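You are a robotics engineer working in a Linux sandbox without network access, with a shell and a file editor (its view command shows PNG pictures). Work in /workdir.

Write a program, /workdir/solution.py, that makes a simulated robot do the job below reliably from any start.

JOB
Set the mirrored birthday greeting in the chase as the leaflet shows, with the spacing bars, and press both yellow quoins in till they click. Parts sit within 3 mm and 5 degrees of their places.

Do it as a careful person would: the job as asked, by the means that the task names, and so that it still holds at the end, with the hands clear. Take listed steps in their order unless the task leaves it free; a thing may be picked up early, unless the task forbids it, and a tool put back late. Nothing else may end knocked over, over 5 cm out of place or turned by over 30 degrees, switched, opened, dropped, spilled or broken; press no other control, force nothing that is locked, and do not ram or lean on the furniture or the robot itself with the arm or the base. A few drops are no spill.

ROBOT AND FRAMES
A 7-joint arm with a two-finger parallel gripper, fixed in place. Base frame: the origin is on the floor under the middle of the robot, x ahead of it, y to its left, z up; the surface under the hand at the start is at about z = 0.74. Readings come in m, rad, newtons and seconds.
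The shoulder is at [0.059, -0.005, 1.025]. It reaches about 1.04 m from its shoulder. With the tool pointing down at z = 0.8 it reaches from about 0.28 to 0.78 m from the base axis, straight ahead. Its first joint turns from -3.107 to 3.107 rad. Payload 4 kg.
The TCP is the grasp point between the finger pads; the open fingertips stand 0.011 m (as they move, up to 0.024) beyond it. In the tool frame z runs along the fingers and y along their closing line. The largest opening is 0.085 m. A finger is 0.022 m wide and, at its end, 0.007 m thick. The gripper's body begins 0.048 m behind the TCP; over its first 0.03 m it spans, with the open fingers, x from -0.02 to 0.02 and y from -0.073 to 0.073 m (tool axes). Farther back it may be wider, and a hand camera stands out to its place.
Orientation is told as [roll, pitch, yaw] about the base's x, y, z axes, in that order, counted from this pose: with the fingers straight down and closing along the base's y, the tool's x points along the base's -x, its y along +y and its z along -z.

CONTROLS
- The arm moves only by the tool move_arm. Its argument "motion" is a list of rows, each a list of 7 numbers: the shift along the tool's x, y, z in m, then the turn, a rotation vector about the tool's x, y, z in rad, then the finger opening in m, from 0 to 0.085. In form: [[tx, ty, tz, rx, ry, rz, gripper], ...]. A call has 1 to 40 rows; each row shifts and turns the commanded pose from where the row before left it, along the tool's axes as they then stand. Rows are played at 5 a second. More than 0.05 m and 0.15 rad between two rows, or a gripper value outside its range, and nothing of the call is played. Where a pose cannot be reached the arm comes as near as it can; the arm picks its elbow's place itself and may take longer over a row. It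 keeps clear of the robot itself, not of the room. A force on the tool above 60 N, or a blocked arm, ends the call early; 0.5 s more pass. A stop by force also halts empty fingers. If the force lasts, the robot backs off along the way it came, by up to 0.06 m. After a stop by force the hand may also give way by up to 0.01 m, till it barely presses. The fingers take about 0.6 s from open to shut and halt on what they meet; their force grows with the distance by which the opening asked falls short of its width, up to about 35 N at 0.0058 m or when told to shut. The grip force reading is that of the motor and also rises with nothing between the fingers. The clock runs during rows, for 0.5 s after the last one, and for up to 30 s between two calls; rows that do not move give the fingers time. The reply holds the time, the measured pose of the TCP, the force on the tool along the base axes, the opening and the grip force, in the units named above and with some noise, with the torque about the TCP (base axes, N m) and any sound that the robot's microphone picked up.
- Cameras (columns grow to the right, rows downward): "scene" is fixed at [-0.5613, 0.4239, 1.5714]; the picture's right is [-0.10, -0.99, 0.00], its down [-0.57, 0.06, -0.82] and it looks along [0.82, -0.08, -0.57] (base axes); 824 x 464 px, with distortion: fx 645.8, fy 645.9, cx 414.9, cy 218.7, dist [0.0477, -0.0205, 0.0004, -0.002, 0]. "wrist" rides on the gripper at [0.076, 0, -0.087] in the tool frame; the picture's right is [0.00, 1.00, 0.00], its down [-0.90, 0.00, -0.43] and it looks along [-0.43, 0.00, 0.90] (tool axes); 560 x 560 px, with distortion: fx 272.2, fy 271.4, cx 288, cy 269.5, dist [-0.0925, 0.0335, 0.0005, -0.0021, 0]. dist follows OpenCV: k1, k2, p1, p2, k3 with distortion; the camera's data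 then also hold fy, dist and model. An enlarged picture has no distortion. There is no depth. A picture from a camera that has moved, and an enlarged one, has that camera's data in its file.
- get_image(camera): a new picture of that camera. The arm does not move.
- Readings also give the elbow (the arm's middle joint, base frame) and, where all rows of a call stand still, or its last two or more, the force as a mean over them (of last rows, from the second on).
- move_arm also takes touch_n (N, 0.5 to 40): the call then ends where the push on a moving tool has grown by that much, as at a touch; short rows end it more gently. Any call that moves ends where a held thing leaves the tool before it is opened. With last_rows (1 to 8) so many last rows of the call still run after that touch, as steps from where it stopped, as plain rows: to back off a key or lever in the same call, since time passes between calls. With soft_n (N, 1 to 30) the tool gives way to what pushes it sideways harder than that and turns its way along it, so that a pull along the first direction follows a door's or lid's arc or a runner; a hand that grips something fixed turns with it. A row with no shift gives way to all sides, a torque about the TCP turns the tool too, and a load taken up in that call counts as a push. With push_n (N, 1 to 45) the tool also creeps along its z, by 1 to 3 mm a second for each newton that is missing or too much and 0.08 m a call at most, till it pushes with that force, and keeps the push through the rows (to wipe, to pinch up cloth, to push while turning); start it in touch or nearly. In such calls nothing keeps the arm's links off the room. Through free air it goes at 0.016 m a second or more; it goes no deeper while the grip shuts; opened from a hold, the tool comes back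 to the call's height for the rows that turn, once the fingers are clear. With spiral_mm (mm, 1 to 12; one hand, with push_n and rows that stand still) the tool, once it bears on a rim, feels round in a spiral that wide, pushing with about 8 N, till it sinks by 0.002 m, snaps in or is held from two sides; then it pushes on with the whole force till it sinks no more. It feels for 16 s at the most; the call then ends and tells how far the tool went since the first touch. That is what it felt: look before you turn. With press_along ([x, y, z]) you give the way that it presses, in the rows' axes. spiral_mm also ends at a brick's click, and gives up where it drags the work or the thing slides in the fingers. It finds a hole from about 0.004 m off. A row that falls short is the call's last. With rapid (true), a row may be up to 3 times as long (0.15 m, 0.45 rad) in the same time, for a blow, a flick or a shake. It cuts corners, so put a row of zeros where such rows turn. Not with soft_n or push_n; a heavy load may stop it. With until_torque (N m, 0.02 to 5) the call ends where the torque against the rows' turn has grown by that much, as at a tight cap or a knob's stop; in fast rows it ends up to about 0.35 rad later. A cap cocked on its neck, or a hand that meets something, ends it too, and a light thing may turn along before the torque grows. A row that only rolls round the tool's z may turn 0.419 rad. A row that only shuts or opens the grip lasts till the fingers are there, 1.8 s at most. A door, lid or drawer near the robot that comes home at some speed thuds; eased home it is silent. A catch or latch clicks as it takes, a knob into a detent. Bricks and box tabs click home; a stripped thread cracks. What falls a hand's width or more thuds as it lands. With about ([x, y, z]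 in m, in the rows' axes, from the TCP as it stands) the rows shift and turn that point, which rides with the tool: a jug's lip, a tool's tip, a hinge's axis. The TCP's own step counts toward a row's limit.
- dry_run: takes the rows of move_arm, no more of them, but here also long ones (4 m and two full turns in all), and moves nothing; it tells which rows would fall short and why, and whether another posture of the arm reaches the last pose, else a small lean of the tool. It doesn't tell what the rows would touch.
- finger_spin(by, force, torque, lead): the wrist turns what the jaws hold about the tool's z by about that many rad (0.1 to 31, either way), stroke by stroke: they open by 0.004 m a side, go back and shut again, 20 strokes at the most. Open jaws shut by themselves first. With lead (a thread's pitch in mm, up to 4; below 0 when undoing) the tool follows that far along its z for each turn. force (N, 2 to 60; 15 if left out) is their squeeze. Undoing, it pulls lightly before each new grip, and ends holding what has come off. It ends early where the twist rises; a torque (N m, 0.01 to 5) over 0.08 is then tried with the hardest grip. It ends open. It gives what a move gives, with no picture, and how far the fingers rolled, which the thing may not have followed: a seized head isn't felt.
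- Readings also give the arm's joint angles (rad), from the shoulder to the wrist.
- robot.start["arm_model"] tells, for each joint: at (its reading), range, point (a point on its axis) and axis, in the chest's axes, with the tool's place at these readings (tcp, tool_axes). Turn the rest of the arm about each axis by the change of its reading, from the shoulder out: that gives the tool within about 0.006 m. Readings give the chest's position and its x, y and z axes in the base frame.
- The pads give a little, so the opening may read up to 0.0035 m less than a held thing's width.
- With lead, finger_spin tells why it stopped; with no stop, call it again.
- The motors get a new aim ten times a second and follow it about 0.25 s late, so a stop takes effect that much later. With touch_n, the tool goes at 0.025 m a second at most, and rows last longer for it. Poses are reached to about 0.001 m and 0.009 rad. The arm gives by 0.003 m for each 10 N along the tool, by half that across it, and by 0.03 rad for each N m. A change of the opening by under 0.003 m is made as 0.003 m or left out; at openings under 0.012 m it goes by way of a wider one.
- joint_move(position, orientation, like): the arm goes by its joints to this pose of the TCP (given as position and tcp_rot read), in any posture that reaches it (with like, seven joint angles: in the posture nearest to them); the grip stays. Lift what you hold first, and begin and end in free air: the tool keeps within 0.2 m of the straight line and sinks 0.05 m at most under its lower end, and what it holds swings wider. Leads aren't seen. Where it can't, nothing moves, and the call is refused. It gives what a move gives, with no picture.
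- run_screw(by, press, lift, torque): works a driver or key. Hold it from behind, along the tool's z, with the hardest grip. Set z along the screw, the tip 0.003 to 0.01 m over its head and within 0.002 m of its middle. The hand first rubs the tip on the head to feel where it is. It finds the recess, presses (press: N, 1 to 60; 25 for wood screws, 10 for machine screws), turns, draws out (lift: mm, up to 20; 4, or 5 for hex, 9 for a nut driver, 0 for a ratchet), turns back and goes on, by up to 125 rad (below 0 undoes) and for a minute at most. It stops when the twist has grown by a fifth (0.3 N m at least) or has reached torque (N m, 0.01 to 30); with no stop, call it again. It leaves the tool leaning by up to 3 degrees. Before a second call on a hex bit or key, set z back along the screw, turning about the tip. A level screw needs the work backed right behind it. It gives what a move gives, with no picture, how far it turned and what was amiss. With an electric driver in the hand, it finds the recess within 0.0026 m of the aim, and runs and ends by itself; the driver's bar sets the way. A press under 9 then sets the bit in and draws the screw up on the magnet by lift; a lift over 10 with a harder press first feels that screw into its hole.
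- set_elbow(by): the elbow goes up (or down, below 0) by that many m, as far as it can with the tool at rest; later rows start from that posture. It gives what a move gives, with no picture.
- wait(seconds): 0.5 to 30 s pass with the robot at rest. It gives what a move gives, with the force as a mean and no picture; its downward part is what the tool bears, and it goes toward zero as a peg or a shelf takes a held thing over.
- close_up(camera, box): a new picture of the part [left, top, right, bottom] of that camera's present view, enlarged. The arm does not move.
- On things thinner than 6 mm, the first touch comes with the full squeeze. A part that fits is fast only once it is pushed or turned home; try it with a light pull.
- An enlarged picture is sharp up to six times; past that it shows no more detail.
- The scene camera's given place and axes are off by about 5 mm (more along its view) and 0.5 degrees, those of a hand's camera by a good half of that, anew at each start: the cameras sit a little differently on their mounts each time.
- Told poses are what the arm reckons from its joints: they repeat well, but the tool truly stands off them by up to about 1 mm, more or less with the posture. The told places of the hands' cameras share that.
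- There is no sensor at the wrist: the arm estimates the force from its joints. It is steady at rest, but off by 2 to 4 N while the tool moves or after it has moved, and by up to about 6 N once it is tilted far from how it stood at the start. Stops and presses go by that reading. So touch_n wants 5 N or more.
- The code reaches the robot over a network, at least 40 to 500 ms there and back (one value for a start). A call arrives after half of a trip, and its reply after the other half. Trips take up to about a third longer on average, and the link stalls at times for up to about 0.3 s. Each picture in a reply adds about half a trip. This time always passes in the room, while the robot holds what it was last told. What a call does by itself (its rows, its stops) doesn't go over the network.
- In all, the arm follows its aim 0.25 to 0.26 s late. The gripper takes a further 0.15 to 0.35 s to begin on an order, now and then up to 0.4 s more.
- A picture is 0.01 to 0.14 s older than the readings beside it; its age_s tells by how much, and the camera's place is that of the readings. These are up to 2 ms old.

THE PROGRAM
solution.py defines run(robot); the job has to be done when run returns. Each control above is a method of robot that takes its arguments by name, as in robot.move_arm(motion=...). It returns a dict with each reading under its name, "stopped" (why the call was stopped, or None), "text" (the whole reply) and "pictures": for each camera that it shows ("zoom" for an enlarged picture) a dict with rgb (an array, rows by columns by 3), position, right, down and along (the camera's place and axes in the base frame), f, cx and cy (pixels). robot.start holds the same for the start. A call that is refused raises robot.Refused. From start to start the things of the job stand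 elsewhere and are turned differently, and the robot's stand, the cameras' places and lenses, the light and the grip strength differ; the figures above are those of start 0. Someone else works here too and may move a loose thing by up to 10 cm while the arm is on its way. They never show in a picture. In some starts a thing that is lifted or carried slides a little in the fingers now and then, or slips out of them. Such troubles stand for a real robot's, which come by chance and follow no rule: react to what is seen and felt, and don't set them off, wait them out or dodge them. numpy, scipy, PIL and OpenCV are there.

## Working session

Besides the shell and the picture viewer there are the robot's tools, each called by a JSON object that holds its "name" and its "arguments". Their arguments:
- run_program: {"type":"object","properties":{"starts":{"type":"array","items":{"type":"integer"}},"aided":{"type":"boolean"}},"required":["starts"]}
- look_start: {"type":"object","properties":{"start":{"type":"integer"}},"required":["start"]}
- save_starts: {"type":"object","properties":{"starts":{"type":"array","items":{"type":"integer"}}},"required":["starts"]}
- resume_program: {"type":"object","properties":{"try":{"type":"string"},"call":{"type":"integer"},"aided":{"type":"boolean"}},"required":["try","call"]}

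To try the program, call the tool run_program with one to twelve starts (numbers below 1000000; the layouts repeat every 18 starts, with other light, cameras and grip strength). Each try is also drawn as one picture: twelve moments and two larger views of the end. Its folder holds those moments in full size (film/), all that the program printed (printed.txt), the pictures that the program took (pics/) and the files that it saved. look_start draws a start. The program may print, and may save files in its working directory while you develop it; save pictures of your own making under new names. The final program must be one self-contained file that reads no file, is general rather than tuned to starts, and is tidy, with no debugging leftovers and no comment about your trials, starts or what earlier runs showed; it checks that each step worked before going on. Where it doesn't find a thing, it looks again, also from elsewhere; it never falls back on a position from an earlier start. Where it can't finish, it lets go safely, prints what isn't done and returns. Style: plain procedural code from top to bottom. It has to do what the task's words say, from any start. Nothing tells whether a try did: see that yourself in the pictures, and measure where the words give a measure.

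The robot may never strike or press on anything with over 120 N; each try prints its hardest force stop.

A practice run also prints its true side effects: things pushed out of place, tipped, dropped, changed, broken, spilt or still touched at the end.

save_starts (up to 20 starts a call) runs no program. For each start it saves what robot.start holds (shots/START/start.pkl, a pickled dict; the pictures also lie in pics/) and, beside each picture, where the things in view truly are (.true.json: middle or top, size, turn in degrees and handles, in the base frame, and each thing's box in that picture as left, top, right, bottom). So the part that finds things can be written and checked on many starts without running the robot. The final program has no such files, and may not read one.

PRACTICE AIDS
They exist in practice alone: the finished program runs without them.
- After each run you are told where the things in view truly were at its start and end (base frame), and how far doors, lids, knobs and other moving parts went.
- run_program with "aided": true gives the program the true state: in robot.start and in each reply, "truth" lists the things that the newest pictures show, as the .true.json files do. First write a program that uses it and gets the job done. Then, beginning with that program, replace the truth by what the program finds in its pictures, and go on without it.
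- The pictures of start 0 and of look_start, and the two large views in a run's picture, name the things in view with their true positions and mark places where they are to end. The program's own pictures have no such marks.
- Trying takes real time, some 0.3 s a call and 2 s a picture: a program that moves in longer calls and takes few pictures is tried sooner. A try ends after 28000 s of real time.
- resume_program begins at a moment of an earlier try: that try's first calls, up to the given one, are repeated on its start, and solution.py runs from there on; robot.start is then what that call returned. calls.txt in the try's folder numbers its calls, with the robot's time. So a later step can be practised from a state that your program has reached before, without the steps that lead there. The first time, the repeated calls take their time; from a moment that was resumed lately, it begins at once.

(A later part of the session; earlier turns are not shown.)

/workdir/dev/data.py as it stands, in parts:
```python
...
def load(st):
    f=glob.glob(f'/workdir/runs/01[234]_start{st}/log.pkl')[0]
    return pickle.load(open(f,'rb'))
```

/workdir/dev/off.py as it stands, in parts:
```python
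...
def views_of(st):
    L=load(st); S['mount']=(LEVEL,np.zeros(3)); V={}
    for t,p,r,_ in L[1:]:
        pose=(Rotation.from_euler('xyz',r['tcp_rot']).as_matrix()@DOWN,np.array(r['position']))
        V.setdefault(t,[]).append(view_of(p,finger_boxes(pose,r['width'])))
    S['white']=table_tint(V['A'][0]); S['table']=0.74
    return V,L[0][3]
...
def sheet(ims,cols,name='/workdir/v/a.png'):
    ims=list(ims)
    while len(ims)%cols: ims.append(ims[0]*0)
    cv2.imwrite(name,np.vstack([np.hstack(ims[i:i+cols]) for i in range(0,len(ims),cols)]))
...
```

```bash
cd /workdir; cat dev/p2_vision.py; cat dev/p3_search.py
```

```text
# ---------------------------------------------------------------- pictures

STEPS = np.linspace(-1, 1, 21)


def view_of(picture, hand=()):
    """A picture with its camera, and the boxes of the fingers that stand in it."""
    u, _, v = np.linalg.svd(np.array([picture[key] for key in ("right", "down", "along")]).T)
    told = u @ v, np.array(picture["position"], float)
    image = cv2.GaussianBlur(picture["rgb"].astype(np.float32), (0, 0), 0.7)
    return {"image": image, "told": told, "pose": joined(told, S["mount"]), "hand": list(hand),
            "f": picture["f"], "centre": np.array([picture["cx"], picture["cy"]])}


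def project(view, points):
    R, eye = view["pose"]
    q = (points - eye) @ R
    return q[..., :2] / np.maximum(q[..., 2:], 1e-3) * view["f"] + view["centre"]


def framed(view, pixels):
    return ((pixels > 1) & (pixels < np.array(view["image"].shape[1::-1]) - 2)).all(-1)


def sample(image, pixels):
    return cv2.remap(image, pixels.astype(np.float32), None, cv2.INTER_LINEAR, borderMode=cv2.BORDER_REPLICATE)


def tint(rgb):
    logs = np.log(rgb + 4)
    return logs[..., :2] - logs[..., 1:]


def table_tint(view):
    """The colour cast of a picture: that of its bright, nearly grey surfaces."""
    light, tints = view["image"].mean(-1), tint(view["image"])
    return np.median(tints[(light > np.percentile(light, 55)) & (abs(tints).max(-1) < 0.2)], axis=0)


def likeness(rgb, colour):
    """How much pixels look like one of the colours of the kit, from 0 to 1, whatever their brightness."""
    tints = tint(rgb) - S["white"].astype(np.float32)
    red, yellow = tints[..., 0], tints[..., 1]
    redder_than_wood = red - 0.05 - 0.35 * yellow
    if colour == "wood":
        return ramp(yellow, 0.07, 0.2) * ramp(yellow, 0.65, 0.52) * ramp(abs(redder_than_wood), 0.16, 0.08)
    if colour == "yellow":
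        return ramp(yellow, 0.3, 0.55) * ramp(redder_than_wood, 0.0, -0.06)
    if colour == "red":
        return ramp(red - yellow, 0.2, 0.42)
    if colour == "brown":
        return ramp(redder_than_wood, 0.04, 0.11) * ramp(yellow, 0.03, 0.11) * ramp(red - yellow, 0.35, 0.22)
    if colour == "green":
        return ramp(red, -0.07, -0.13) * ramp(yellow, -0.08, -0.02)
    return ramp(abs(red), 0.14, 0.07) * ramp(abs(yellow + 0.03), 0.18, 0.1)


def outline(shape, pose, view, boxes):
    """The edge points that a view shows, the way across each edge away from the shape's colour, and their sorts."""
    R, centre = pose
    eye = view["pose"][1]
    rays = unit((eye - centre) @ R - shape["points"])
    widths = (shape["faces"] @ rays[:, :, None])[..., 0]
    across = unit(np.cross(shape["along"], rays))
    across *= np.sign((across * shape["away"]).sum(-1))[:, None]
    on_box = shape["sort"] == RIM
    crease = on_box & (widths.min(-1) > max(MM, 3 * norm(eye - centre) / view["f"]))
    shown = np.where(on_box, crease | (widths[:, 0] * widths[:, 1] < 0), widths[:, 0] > 0.3)
    raised = (shape["sort"] == MARK) & ((rays * shape["away"]).sum(-1) > 0)
    points = (shape["points"] + shape["relief"] * raised[:, None] * UP) @ R.T + centre
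    shown &= framed(view, project(view, points))
    boxes = boxes + view["hand"]
    if boxes and shown.any():
        shown[shown] = ~hidden(points[shown], eye, boxes)
    return points[shown], across[shown] @ R.T, np.where(crease, CREASE, shape["sort"])[shown]


def find_edges(shape, pose, view, radius, boxes):
    """Searches across the expected edges.  Gives for each point the offset of the best edge and how well it suits."""
    points, across, sort = outline(shape, pose, view, boxes)
    if len(points) < 4:
        return None
    pixel = norm(view["pose"][1] - pose[1]) / view["f"]
    step = max(radius / 7, 0.5 * pixel)
    middle = project(view, points)
    ends = project(view, points + 10 * step * across) - middle
    rgb = sample(view["image"], middle[:, None] + STEPS[:, None] * ends[:, None])
    slope = norm(rgb[:, 3:-1] - rgb[:, 1:-3]) / (rgb.mean((1, 2))[:, None] + 20)
    own = likeness(rgb, shape["colour"])
    own = np.pad(own, ((0, 0), (2, 2)), mode="edge")
    inside, outside = own[:, :-8], own[:, 8:]
    sort_ = sort[:, None]
    suits = inside * np.where(sort_ == MARK, 1 - outside, np.where(sort_ == CREASE, 0.5 * outside, 1 - 0.6 * outside))
    offsets = np.arange(-8, 9) * step
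    best = np.argmax((slope * (0.1 + suits) * np.exp(-0.5 * (offsets / radius) ** 2))[:, 1:-1], axis=1) + 1
    rows = np.arange(len(best))
    for _ in range(2):
        best = np.clip(best + np.argmax(slope[rows[:, None], best[:, None] + [-1, 0, 1]], axis=1) - 1, 1, 15)
    a, b, c = (slope[rows, best + k] for k in (-1, 0, 1))
    offset = offsets[best] + step * np.clip(0.5 * (a - c) / np.minimum(a - 2 * b + c, -1e-6), -1, 1)
    colour = np.where(sort == MARK, suits[rows, best], inside[rows, best])
    return points, across, offset, ramp(b, 0.02, 0.12) * (0.1 + 0.9 * colour), sort


def edge_equations(shape, pose, view, radius, boxes):
    """Weighted equations for a shift and turn of the shape that would bring its edges onto those seen."""
    found = find_edges(shape, pose, view, radius, boxes)
    if found is None:
        return np.zeros((0, 6)), np.zeros(0)
    points, across, offset, merit, sort = found
    weight = np.sqrt(merit * np.where(sort == CREASE, 0.4, 1) / (1 + (3 * offset / radius) ** 2)) / radius
    return np.c_[across, np.cross(points - pose[1], across)] * weight[:, None], offset * weight


def stiffness(spread, axes=LEVEL):
    return np.kron(np.eye(2), axes.T) / np.array(spread)[:, None]


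FREE = stiffness([0.02, 0.02, 0.02, 1, 1, 1])
LYING = stiffness([0.02, 0.02, 1e-5, 1e-4, 1e-4, 1])
WIDE, NEAR, FINE = (4, 4, 3, 3, 2, 2, 1.4, 1, 1), (2.5, 2, 1.4, 1, 0.7, 0.7), (1, 0.7, 0.7)


def fit(kind, pose, views, radii, held_by=FREE, boxes=()):
    """Moves a pose until the edges of the shape lie on those in the views; held_by ties it to where it began."""
    (R, centre), boxes = pose, list(boxes)
    for radius in radii:
        rows = [edge_equations(SHAPES[kind], (R, centre), view, radius * MM, boxes) for view in views]
        back = np.r_[pose[1] - centre, turn_vector(pose[0] @ R.T)]
        A = np.vstack([row[0] for row in rows] + [held_by, 2 * FREE])
        b = np.concatenate([row[1] for row in rows] + [held_by @ back, np.zeros(6)])
        change = np.linalg.solve(A.T @ A, A.T @ b)
        R, centre = turn(change[3:]) @ R, centre + change[:3]
    return R, centre


def calibrate(pose, views, radii, held_by):
    """Fits the chase and the mounting of the hand's camera together."""
    (R, centre), mount = pose, S["mount"]
    for radius in radii:
        A = [np.c_[held_by, np.zeros((6, 6))], np.c_[np.zeros((6, 6)), stiffness([0.004] * 3 + [0.01] * 3)]]
        b = [held_by @ np.r_[pose[1] - centre, turn_vector(pose[0] @ R.T)],
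             -A[1][:, 6:] @ np.r_[mount[1], turn_vector(mount[0])]]
        for view in views:
            rows, wanted = edge_equations(SHAPES["chase"], (R, centre), view, radius * MM, [])
            axes, eye = view["pose"]
            about_eye = rows[:, 3:] + np.cross(centre - eye, rows[:, :3])
            A.append(np.c_[rows, -rows[:, :3] @ axes, -about_eye @ axes])
            b.append(wanted)
        change = np.linalg.lstsq(np.vstack(A), np.concatenate(b), rcond=None)[0]
        R, centre = turn(change[3:6]) @ R, centre + change[:3]
        S["mount"] = mount = joined(mount, (turn(change[9:]), change[6:9]))
        for view in views:
            view["pose"] = joined(view["told"], mount)
    return R, centre


def match(kind, pose, views, boxes=()):
    """The share of the outline and of the markings that the views bear out; the ends of a bar count most."""
    shape, borne, total = SHAPES[kind], 0.0, 2.0
    lengthwise = pose[0][:, np.argmax(shape["half"])]
    for view in views:
        play = 0.3 * MM + 0.001 * norm(view["pose"][1] - pose[1])
        found = find_edges(shape, pose, view, 1.5 * play, list(boxes))
        if found:
            _, across, offset, merit, sort = found
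            weight = np.where(sort == CREASE, 0.3, 1) * (1 + abs(across @ lengthwise) * ("bar" in kind))
            borne += weight @ (merit * np.exp(-0.5 * (offset / play) ** 2))
            total += weight.sum()
    return borne / total


# ---------------------------------------------------------------- searching pictures for things

CELL = 1.5 * MM


def plan_of(views, middle, span, height, value, cell=CELL):
    """The mean over the views of a value of their pixels, laid on a level plane; also its corner and coverage."""
    ticks = np.arange(-span / 2, span / 2, cell)
    points = np.stack([*np.meshgrid(middle[0] + ticks, middle[1] + ticks), np.full((len(ticks),) * 2, height)], -1)
    total, count = np.zeros((2, len(ticks), len(ticks)), np.float32)
    for view in views:
        pixels = project(view, points)
        blur = 0.4 * cell * view["f"] / norm(view["pose"][1] - [*middle[:2], height])
        seen = framed(view, pixels) & (sample(uncovered(view), pixels) > 0)
        total += seen * value(sample(cv2.GaussianBlur(view["image"], (0, 0), blur), pixels))
        count += seen
    return total / np.maximum(count, 1), points[0, 0], count


def uncovered(view):
    mask = np.ones(view["image"].shape[:2], np.uint8)
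    signs = np.array(np.meshgrid(*[(-1, 1)] * 3)).reshape(3, -1).T
    for R, centre, half in view["hand"]:
        corners = np.clip(project(view, centre + signs * (half + MM) @ R.T), -3000, 3000)
        cv2.fillConvexPoly(mask, cv2.convexHull(np.int32(corners)), 0)
    return mask


def edginess(rgb):
    light = np.log(rgb + 10)
    return ramp(norm(np.hypot(*np.gradient(light, axis=(0, 1)))), 0.02, 0.2)


def template(kind, R):
    """Weights that answer to the top of a shape, turned by R, in a plan of its colour (of edges, if it is grey)."""
    shape = SHAPES[kind]
    flat = np.argsort(abs(R[2]))[:2]
    a, b = (R[:2, axis] * shape["half"][axis] for axis in flat)
    reach = np.ceil((abs(a) + abs(b)) / CELL).astype(int) + 4

    def mask(polygons, width=0):
        canvas = np.zeros(2 * reach[::-1] + 1, np.uint8)
        corners = [np.int32((np.array(polygon) / CELL + reach) * 16) for polygon in polygons]
        if width:
            return cv2.polylines(canvas, corners, True, 1, width, shift=4).astype(np.float32)
        return cv2.fillPoly(canvas, corners, 1, shift=4).astype(np.float32)

    def shrunk(length):
        return [[u * (a - length * unit(a)) + v * (b - length * unit(b)) for u, v in oblong(-1, 1, -1, 1)]]

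    drawn = [polygon @ R[:2, :2].T for polygon in shape["drawn"]] if R[2, 2] > 0.5 else []
    if shape["colour"] == "grey":
        layers = [(mask(shrunk(0) + drawn, 1), 1.2), (mask(shrunk(4 * MM) + shrunk(-5 * MM), 1), -1.2)]
    elif drawn and shape["relief"]:
        letter = cv2.GaussianBlur(mask(drawn), (3, 3), 0) ** 3
        layers = [(mask(shrunk(CELL / 2)) * (1 - mask(drawn)), 1.2), (letter, -1.0), (mask(shrunk(-4 * MM), 2), -0.3)]
    else:
        layers = [(mask(shrunk(CELL)), 1.0), (mask(shrunk(-4 * MM), 2), -0.8)]
    return sum(layer * weight / layer.sum() for layer, weight in layers)


def resting_turns(kind, upright):
    """One orientation for each different face that may lie on top: the proper ones, or all others."""
    same, faces = SHAPES[kind]["same"], []
    for R in QUARTER_TURNS:
        if not any(np.allclose(R[2], other[2] @ twin) for other in faces for twin in same):
            faces.append(R)
    return [R for R in faces if is_upright(kind, R) == upright]


def is_upright(kind, R):
    return max(R[2] @ twin[:, 2] for twin in SHAPES[kind]["same"]) > 0.72


def guesses(kind, R, plans, count):
    """The likeliest poses of a shape with a given face on top; plans are keyed by the height of that top."""
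    half = SHAPES[kind]["half"]
    lettered = kind in TYPE and kind != "I" and R[2, 2] > 0.5
    steps = int(np.ceil(np.pi * norm((abs(R) @ half)[:2]) / (4.5 * MM)))
    turns = [about_z(k * np.pi / steps) @ R for k in range(steps * (1 + lettered))]
    found = []
    for Q in turns:
        weights = template(kind, Q)
        for plan, corner in plans:
            answer = cv2.filter2D(plan, -1, weights, borderType=cv2.BORDER_CONSTANT)
            peaks = (answer > 0.3) & (answer == cv2.dilate(answer, np.ones((9, 9))))
            found += [(answer[row, column], Q, corner + [column * CELL, row * CELL, -abs(R[2]) @ half])
                      for row, column in zip(*np.nonzero(peaks))]
    kept = []
    for value, Q, centre in sorted(found, key=lambda guess: -guess[0]):
        if len(kept) < count and not any(norm(centre[:2] - other[1][:2]) < 0.008 + 0.3 * half.max()
                                         and np.trace(Q.T @ other[0]) > 2.7 for other in kept):
            kept.append((Q, centre))
    if lettered:
        return kept
    twins = [LEVEL] if any(np.allclose(about_z(np.pi) @ R, R @ twin) for twin in SHAPES[kind]["same"]) else [LEVEL, about_z(np.pi)]
    return [(twin @ Q, centre) for Q, centre in kept for twin in twins]


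def candidates(kinds, views, middle, span, upright, levels, boxes):
    """Fitted poses, with how well they match, for the kinds of things within a square."""
    found, plans = [], {}
    for kind in sorted(set(kinds)):
        colour = SHAPES[kind]["colour"]
        value = edginess if colour == "grey" else lambda rgb: likeness(rgb, colour)
        for R in resting_turns(kind, upright):
            tops = [round(level + 2 * abs(R[2]) @ SHAPES[kind]["half"], 3) for level in levels]
            for top in tops:
                if (colour, top) not in plans:
                    plans[colour, top] = plan_of(views, middle, span, top, value)[:2]
            for pose in guesses(kind, R, [plans[colour, top] for top in tops], 3 + 2 * kinds.count(kind)):
                pose = fit(kind, pose, views, WIDE, boxes=near(boxes, pose[1], 0.15))
                found.append({"kind": kind, "pose": pose, "match": match(kind, pose, views, near(boxes, pose[1], 0.15))})
    return sorted(found, key=lambda thing: -thing["match"])


def near(boxes, point, distance):
    return [box for box in boxes if norm(np.maximum(abs((point - box[1]) @ box[0]) - box[2], 0)) < distance]


def find_mats(views, middle, span):
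    cell = 3 * MM
    plan, corner, _ = plan_of(views, middle, span, S["table"] + MAT, lambda rgb: likeness(rgb, "green"), cell)
    green = cv2.morphologyEx(np.uint8(plan > 0.45), cv2.MORPH_OPEN, np.ones((3, 3)))
    green = cv2.morphologyEx(green, cv2.MORPH_CLOSE, np.ones((15, 15)))
    mats = []
    for contour in sorted(cv2.findContours(green, cv2.RETR_EXTERNAL, cv2.CHAIN_APPROX_SIMPLE)[0], key=cv2.contourArea)[::-1]:
        centre, size, angle = cv2.minAreaRect(contour)
        if cv2.contourArea(contour) * cell ** 2 > 0.008 and max(size) * cell < 0.33:
            mats.append((about_z(np.radians(angle)), corner + [*np.multiply(centre, cell), -MAT / 2],
                         np.array([*np.multiply(size, cell / 2) + 5 * MM, MAT / 2])))
    return mats[:2]
```

```bash
cd /workdir; cat dev/p1_motion.py; cat dev/t_base.py; cat dev/t_collect.py; cat dev/data.py dev/off.py dev/t2.py dev/t3.py
```

```text
import cv2
import numpy as np
from scipy.spatial.transform import Rotation

UP = np.array([0.0, 0.0, 1.0])
DOWN = np.diag([-1.0, 1.0, -1.0])          # tool axes at roll = pitch = yaw = 0
SHOULDER = np.array([0.06, 0.0, 1.025])
UPPER_ARM, FOREARM, HAND = 0.4208, 0.3143, 0.3095
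CAMERA_AT = np.array([0.076, 0.0, -0.087])
CAMERA_AXES = np.array([[0, -0.9027, -0.4302], [1, 0, 0], [0, -0.4302, 0.9027]])
OPEN = 0.085
S = {}


def turn(vector):
    return cv2.Rodrigues(np.asarray(vector, float))[0]


def turn_vector(R):
    return Rotation.from_matrix(R).as_rotvec()


def about_z(angle):
    return turn([0.0, 0.0, angle])


def unit(v):
    return v / np.maximum(np.linalg.norm(v, axis=-1, keepdims=True), 1e-12)


def wrap(angle):
    return (angle + np.pi) % (2 * np.pi) - np.pi


def note(reply):
    S["reply"] = reply
    S["p"] = np.array(reply["position"], float)
    S["R"] = Rotation.from_euler("xyz", reply["tcp_rot"]).as_matrix() @ DOWN
    return reply


def lean_and_heading(R):
    q = Rotation.from_matrix(R @ DOWN).as_quat()
    heading = wrap(2 * np.arctan2(q[2], q[3]))
    return turn_vector(R @ DOWN @ about_z(-heading)), heading


def bearing(p, R):
    wrist = p - HAND * R[:, 2] - SHOULDER
    return np.arctan2(wrist[1], wrist[0])


def in_reach(p, R, slack=0.0):
    wrist = p - HAND * R[:, 2] - SHOULDER
    d = np.linalg.norm(wrist)
    if not 0.29 + slack < d < 0.727 - slack or np.hypot(*wrist[:2]) < 0.2:
        return False
    along = (UPPER_ARM ** 2 - FOREARM ** 2 + d * d) / (2 * d)
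    e = wrist / d
    elbow = along * e + np.sqrt(UPPER_ARM ** 2 - along ** 2) * unit(UP - e[2] * e)
    return unit(wrist - elbow) @ R[:, 2] > np.cos(1.9)


def heading_change(p, R):
    """Turn about the vertical that leads to this pose within the range of the last joint."""
    now = lean_and_heading(S["aim"][1])[1] - bearing(*S["aim"])
    guess = S["reply"]["joint angles"][6] - np.pi
    now = guess + wrap(now - guess)
    goal = now + wrap(lean_and_heading(R)[1] - bearing(p, R) - now)
    if goal > 0.1:
        goal -= 2 * np.pi
    if goal < -2 * np.pi - 0.1:
        goal += 2 * np.pi
    return goal - now + wrap(bearing(p, R) - bearing(*S["aim"]))


def line_to(p, R, step=0.035):
    p0, R0 = S["aim"]
    lean0, heading0 = lean_and_heading(R0)
    lean1, heading1 = lean_and_heading(R)
    swing = wrap(heading1 - heading0)
    if abs(swing) > 0.15:
        swing = heading_change(p, R)
    angle = abs(swing) + np.linalg.norm(lean1 - lean0)
    n = int(max(1, np.ceil(np.linalg.norm(p - p0) / step), np.ceil(angle / 0.14)))
    return [(p0 + t * (p - p0), turn(lean0 + t * (lean1 - lean0)) @ about_z(heading0 + t * swing) @ DOWN)
            for t in np.arange(1, n + 1) / n]


def play(poses, opening=None, rest=0, **options):
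    if opening is not None:
        S["opening"] = float(np.clip(opening, 0.0, OPEN))
    rows, (p, R) = [], S["aim"]
    for q, Q in poses:
        rows.append([*map(float, R.T @ (q - p)), *map(float, turn_vector(R.T @ Q)), S["opening"]])
        p, R = q, Q
    rows += [[0.0] * 6 + [S["opening"]]] * rest
    for i in range(0, len(rows), 40):
        reply = note(S["robot"].move_arm(motion=rows[i:i + 40], **options))
        if reply["stopped"]:
            break
    off = np.linalg.norm(S["p"] - p) > 0.004 or np.linalg.norm(turn_vector(S["R"] @ R.T)) > 0.03
    S["aim"] = (S["p"], S["R"]) if reply["stopped"] or off else (p, R)
    return not (reply["stopped"] or off)


def move(p, R, opening=None, step=0.035, rest=0, **options):
    return play(line_to(np.asarray(p, float), R, step), opening, rest, **options)

import pickle
LOG=[]
def pix(P):
    cam=dict(f=272.2,fy=271.4,cx=288,cy=269.5,dist=np.array([-0.0925,0.0335,0.0005,-0.0021,0]))
    q=(S['R']@CAMERA_AXES).T@(np.array(P)-S['p']-S['R']@CAMERA_AT)
    K=np.array([[cam['f'],0,cam['cx']],[0,cam['fy'],cam['cy']],[0,0,1]])
    return cv2.projectPoints(q[None],np.zeros(3),np.zeros(3),K,cam['dist'])[0].ravel()
def snap(tag,box):
    r=S['robot'].close_up(camera='wrist',box=[int(b) for b in box])
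    LOG.append((tag,r['pictures']['zoom'],{k:v for k,v in S['reply'].items() if k not in('truth','pictures')},r.get('truth')))
    return r.get('truth')
def snap_at(tag,P,half):
    u=np.clip(pix(P),half,560-half); return snap(tag,[u[0]-half,u[1]-half,u[0]+half,u[1]+half])
def show(tag):
    r=S['reply']; print(tag,r['time_s'],'p',np.round(S['p']*1e3,1),'F',r['ft_force'],'w',r['width'],r['stopped'],[(k,r[k]) for k in r if k not in ('stopped','text','time_s','position','tcp_rot','ft_force','ft_torque','width','grip_force','joint angles','elbow','chest position','chest axes','mean force','pictures','truth') and 'joints allow' not in k],[l for l in r['text'].split('\n') if l.split(':')[0] not in r])
def begin(robot):
    S['robot']=robot; note(robot.start); S['aim']=(S['p'],S['R']); S['opening']=OPEN
def normalise(p):
    az=np.arctan2(p[1],p[0]-0.06)
    note(S['robot'].joint_move(position=[float(x) for x in p],orientation=[0.0,0.0,float(wrap(az-np.pi/2))],like=[float(az),0.4,0,1.5,0,1.2,1.57]))
    S['aim']=(S['p'],S['R'])
def cam_to(C,yaw,lean=(0,0,0)):
    R=turn(lean)@about_z(yaw)@DOWN; p=np.array(C)-R@CAMERA_AT
    if not in_reach(p,R): print('out of reach',C,yaw); return False
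    move(p,R,rest=3); return True
def tip(w): return 0.011+np.sqrt(0.0575**2-(0.037-(0.0854-w)/2)**2)-0.044
def mats_in(p):
    R=np.array([p['right'],p['down'],p['along']]).T
    xs=np.arange(-.2,1.1,.004); ys=np.arange(-.9,.9,.004)
    P=np.stack([*np.meshgrid(xs,ys),np.full((len(ys),len(xs)),.749)],-1)
    q=(P-p['position'])@R; uv=(q[...,:2]/np.maximum(q[...,2:],.01)*p['f']+[p['cx'],p['cy']]).astype('f')
    o=cv2.remap(p['rgb'],uv,None,cv2.INTER_LINEAR)
    L=np.log(cv2.GaussianBlur(o.astype('f'),(0,0),1)+4); ok=o.sum(2)>30
    im=np.log(p['rgb'].astype('f')+4); br=im.sum(2); w=np.median((im-im.mean(2,keepdims=True))[br>np.percentile(br,60)],0)
    L=L-w
    g=((L[...,1]-L[...,0]>.10)&(L[...,1]-L[...,2]>-.0)&ok).astype('u1')
    g=cv2.morphologyEx(g,cv2.MORPH_OPEN,np.ones((3,3))); g=cv2.morphologyEx(g,cv2.MORPH_CLOSE,np.ones((11,11)))
    cs=sorted(cv2.findContours(g,0,2)[0],key=cv2.contourArea)[-2:]
    return sorted([np.array([xs[0]+r[0][0]*.004,ys[0]+r[0][1]*.004,.755]) for r in map(cv2.minAreaRect,cs)],key=lambda c:-c[1])
def look(tag,target,span,dist,side,psi,ahead=0.12,out=0.0):
    az=np.arctan2(target[1],target[0]-.06)
    for lean in np.arange(out,0.8,.05):
        R=turn(-lean*np.array([-np.sin(az),np.cos(az),0]))@about_z(az+psi)@DOWN
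        p=target-R@(np.array([-ahead,side,1])*dist+CAMERA_AT)
        if in_reach(p,R,0.01): break
    else: print('no view',tag); return
    ok=move(p,R,rest=3)
    if not ok: show('off'); 
    u=np.array([pix(target+R@np.array([a,b,0])*span/2) for a,b in ((1,0),(-1,0),(0,1),(0,-1))])
    half=min(280,max(47,np.ptp(u,axis=0).max()/2)); c=np.clip((u.max(0)+u.min(0))/2,half,560-half)
    snap(tag,[c[0]-half,c[1]-half,c[0]+half,c[1]+half])
def run(robot):
    begin(robot)
    sc=robot.close_up(camera='scene',box=[0,0,824,464])['pictures']['zoom']
    LOG.append(('scene',sc,{},robot.start.get('truth')))
    A,B=mats_in(sc); M=(A+B)/2
    az=np.arctan2(A[1],A[0]-.06)
    normalise([0.06+0.42*np.cos(az),0.42*np.sin(az),1.05])
    back=unit(np.cross(UP,B-A))
    for side in (-.3,.3): look('A',A,.54,.48,side,-np.pi/2)
    for side in (-.3,.3): look('A',A,.54,.48,side,-np.pi)
    for side in (-.35,0,.35): look('M',M+.1*back+[0,0,.04],.8,.44,side,-np.pi,ahead=0.1,out=.3)
    for side in (-.3,.3): look('B',B,.54,.48,side,-np.pi)
    for side in (-.3,.3): look('B',B,.54,.48,side,-np.pi/2)
    C=np.array(robot.start['truth'][0]['centre'])
    for psi,dist,side,out in ((-1.0,.28,.35,0),(-1.0,.28,-.35,0),(-3.1,.22,0,0),(-3.1,.3,0,.45),(-5.2,.28,.35,0),(-5.2,.28,-.35,0)): look('C',C,.28,dist,side,psi,out=out)
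    pickle.dump(LOG,open('log.pkl','wb'))
import pickle, glob, numpy as np
def load(st):
    f=glob.glob(f'/workdir/runs/01[234]_start{st}/log.pkl')[0]
    return pickle.load(open(f,'rb'))
import sys,time,json
sys.path.insert(0,'/workdir/dev')
from data import load
import os
for f in ('p0_head.py','p2_vision.py','p3_search.py'):
    if os.path.exists('/workdir/dev/'+f): exec(open('/workdir/dev/'+f).read())
np.set_printoptions(suppress=True,precision=2,linewidth=170)
def views_of(st):
    L=load(st); S['mount']=(LEVEL,np.zeros(3)); V={}
    for t,p,r,_ in L[1:]:
        pose=(Rotation.from_euler('xyz',r['tcp_rot']).as_matrix()@DOWN,np.array(r['position']))
        V.setdefault(t,[]).append(view_of(p,finger_boxes(pose,r['width'])))
    S['white']=table_tint(V['A'][0]); S['table']=0.74
    return V,L[0][3]
def draw(view,things,scale=1.0,text=True):
    im=cv2.resize(np.uint8(view['image'][...,::-1]),None,fx=scale,fy=scale,interpolation=cv2.INTER_CUBIC)
    for kind,pose,*q in things:
        P,_,s=outline(SHAPES[kind],pose,view,[])
        for u,k in zip((project(view,P)+.5)*scale-.5,s): cv2.circle(im,(int(u[0]*16),int(u[1]*16)),11,[(255,0,255),(255,255,0),(0,255,0)][k],-1,cv2.LINE_AA,4)
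        u=project(view,pose[1])*scale
        if text and len(P): cv2.putText(im,kind[:3]+(' %.2f'%q[0] if q else ''),(int(u[0])-20,int(u[1])-22),0,.45,(0,0,255),1,cv2.LINE_AA)
    return im
def sheet(ims,cols,name='/workdir/v/a.png'):
    ims=list(ims)
    while len(ims)%cols: ims.append(ims[0]*0)
    cv2.imwrite(name,np.vstack([np.hstack(ims[i:i+cols]) for i in range(0,len(ims),cols)]))
def truth_kind(t):
    n=t['name'].split()
    return '*' if n[0]=='star' else n[1].upper() if n[0]=='letter' else 'chase' if n[1]=='chase' else 'quoin' if n[1]=='quoin' else n[0]+' bar'
exec(open('/workdir/dev/off.py').read())
import pickle
out={}
for st in range(18,36):
    V,T=views_of(st); t0=time.time()
    mats=find_mats(V['M'],[.45,.1],1.5); mid=(mats[0][1]+mats[1][1])/2
    c=candidates(['chase'],V['M'],mid,.5,True,[.74],[])
    t1=time.time()
    R=c[0]['pose'][0]; pose=calibrate((about_z(np.arctan2(R[1,0],R[0,0])),np.r_[c[0]['pose'][1][:2],.75]),V['C']+V['M'],(10,8,6,5,4,3,2,1.4,1,1,.7,.7),stiffness([.02,.02,1e-5,1e-4,1e-4,1]))
    print(st,(pose[1]-T[0]['centre'])*1e3,np.degrees(turn_vector(pose[0]@about_z(-np.radians(T[0]['yaw'])))),S['mount'][1]*1e3,turn_vector(S['mount'][0])*1e3,np.array([match('chase',pose,[v]) for v in V['C']]),round(t1-t0,1),round(time.time()-t1,1))
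    out[st]=(S['mount'],pose,mats)
pickle.dump(out,open('cal.pkl','wb'))
exec(open('/workdir/dev/off.py').read())
import pickle
cal=pickle.load(open('cal.pkl','rb'))
res={}
for st in map(int,sys.argv[1:]):
    V,T=views_of(st); S['mount'],chase,mats=cal[st]
    for vs in V.values():
        for v in vs: v['pose']=joined(v['told'],S['mount'])
    mats=sorted(mats,key=lambda m:-m[1][1]); t0=time.time()
    missing=list(KIT); things=[]; rej=[]
    boxes=chase_boxes(chase)
    for upright in (True,False):
        C=[]
        for m,tag in zip(mats,'AB'): C+=candidates(missing,V[tag],m[1],.54,upright,[.74,.749],boxes+[body(t['kind'],t['pose']) for t in things]*0)
        for c in sorted(C,key=lambda c:-c['match']):
            free=gaps([body(c['kind'],c['pose'])],boxes+[body(t['kind'],t['pose']) for t in things]).min()>-.003
            if free and c['kind'] in missing and c['match']>.5: things.append(c); missing.remove(c['kind'])
            elif c['match']>.4: rej.append(c['kind']+('!' if free else '')+'%.2f'%c['match'])
    err=[]
    for t in T[1:]:
        k=truth_kind(t); cs=[x for x in things if x['kind']==k]
        if not cs: continue
        x=min(cs,key=lambda x:norm(x['pose'][1]-t['centre'])); R,c=x['pose']; d=(body(k,x['pose'])[1]-t['centre'])*1e3
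        tilt=np.degrees(np.arccos(np.clip(R[2,2],-1,1))); dy=np.degrees(wrap(np.arctan2(R[1,0],R[0,0])-np.radians(t['yaw'])))
        if norm(d)>2.5 or k in TYPE and (abs(tilt-t['tilt'])>3 or (abs(dy)>4 and t['tilt']<50 and k!='I')): err.append((k,d.round(1).tolist(),round(tilt),t['tilt'],round(dy),round(x['match'],2)))
    print(st,'%.0fs'%(time.time()-t0),'missing',missing,'low',' '.join(t['kind'][:3]+'%.2f'%t['match'] for t in sorted(things,key=lambda t:t['match'])[:4]),'| rej',' '.join(rej[:4]+[r for r in rej if '!' in r][:4]),'\n    err',err)
    pickle.dump(things,open(f'/tmp/things{st}.pkl','wb'))
```

View /workdir/start0/pics/000_scene.png

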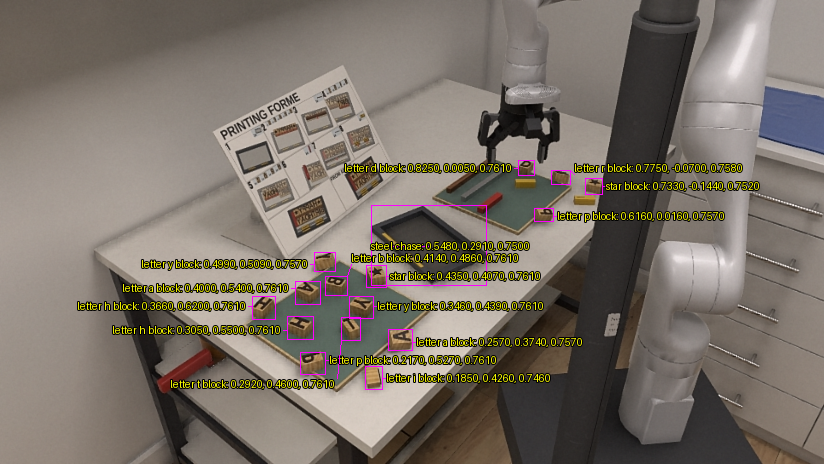

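```bash
cd /workdir; ls runs; ls v; ls runs/012_start18 runs/012_start18/film; cat runs/012_start18/calls.txt | head -20; ls shots/0 shots/0/*
```

```text
002_start1
003_start3
004_start3
005_start3
006_start3
007_start15
007_start3
007_start7
008_start3
009_start3
010_start3
011_start3
012_start18
012_start19
013_start20
013_start21
013_start22
013_start23
013_start24
013_start25
013_start26
013_start27
014_start28
014_start29
014_start30
014_start31
014_start32
014_start33
014_start34
014_start35
a.png
b.png
brown.png
grey.png
o0.png
o1.png
plan.png
quoin.png
quoin2.png
red.png
sc0.png
sc1.png
sc2.png
runs/012_start18:
calls.txt
film
film.png
log.pkl
pics
printed.txt
solution.py

runs/012_start18/film:
00_0s.png
01_14s.png
02_19s.png
03_26s.png
04_34s.png
05_41s.png
06_41s.png
07_48s.png
08_54s.png
09_61s.png
10_69s.png
11_72s.png
1 0.1 s close_up
2 13.6 s joint_move
3 16.3 s move_arm
4 16.5 s close_up
5 19.0 s move_arm
6 19.2 s close_up
7 23.0 s move_arm
8 23.2 s close_up
9 26.2 s move_arm
10 26.4 s close_up
11 31.0 s move_arm
12 31.2 s close_up
13 33.6 s move_arm
14 33.8 s close_up
15 36.1 s move_arm
16 36.3 s close_up
17 40.9 s move_arm
18 41.0 s close_up
19 44.0 s move_arm
20 44.2 s close_up
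shots/0/start.pkl

shots/0:
pics
start.pkl

shots/0/pics:
000_scene.json
000_scene.png
000_scene.true.json
000_wrist.json
000_wrist.png
000_wrist.true.json
```

```bash
cd /workdir/dev; cat > t4.py <<'EOF'
exec(open('/workdir/dev/off.py').read())
import pickle
cal=pickle.load(open('cal.pkl','rb'))
for k,sts in enumerate((range(18,24),range(24,30),range(30,36))):
    ims=[]
    for st in sts:
        V,T=views_of(st)
        for tag in 'AB':
            im=np.uint8(V[tag][1]['image'][...,::-1]).copy()
            cv2.putText(im,f'{st}{tag}',(5,25),0,.8,(0,0,255),2); ims.append(cv2.resize(im,(480,480),interpolation=cv2.INTER_AREA))
    sheet(ims,4,f'/workdir/v/l{k}.png')
EOF
python3 t4.py
```

```text
(no output)
```

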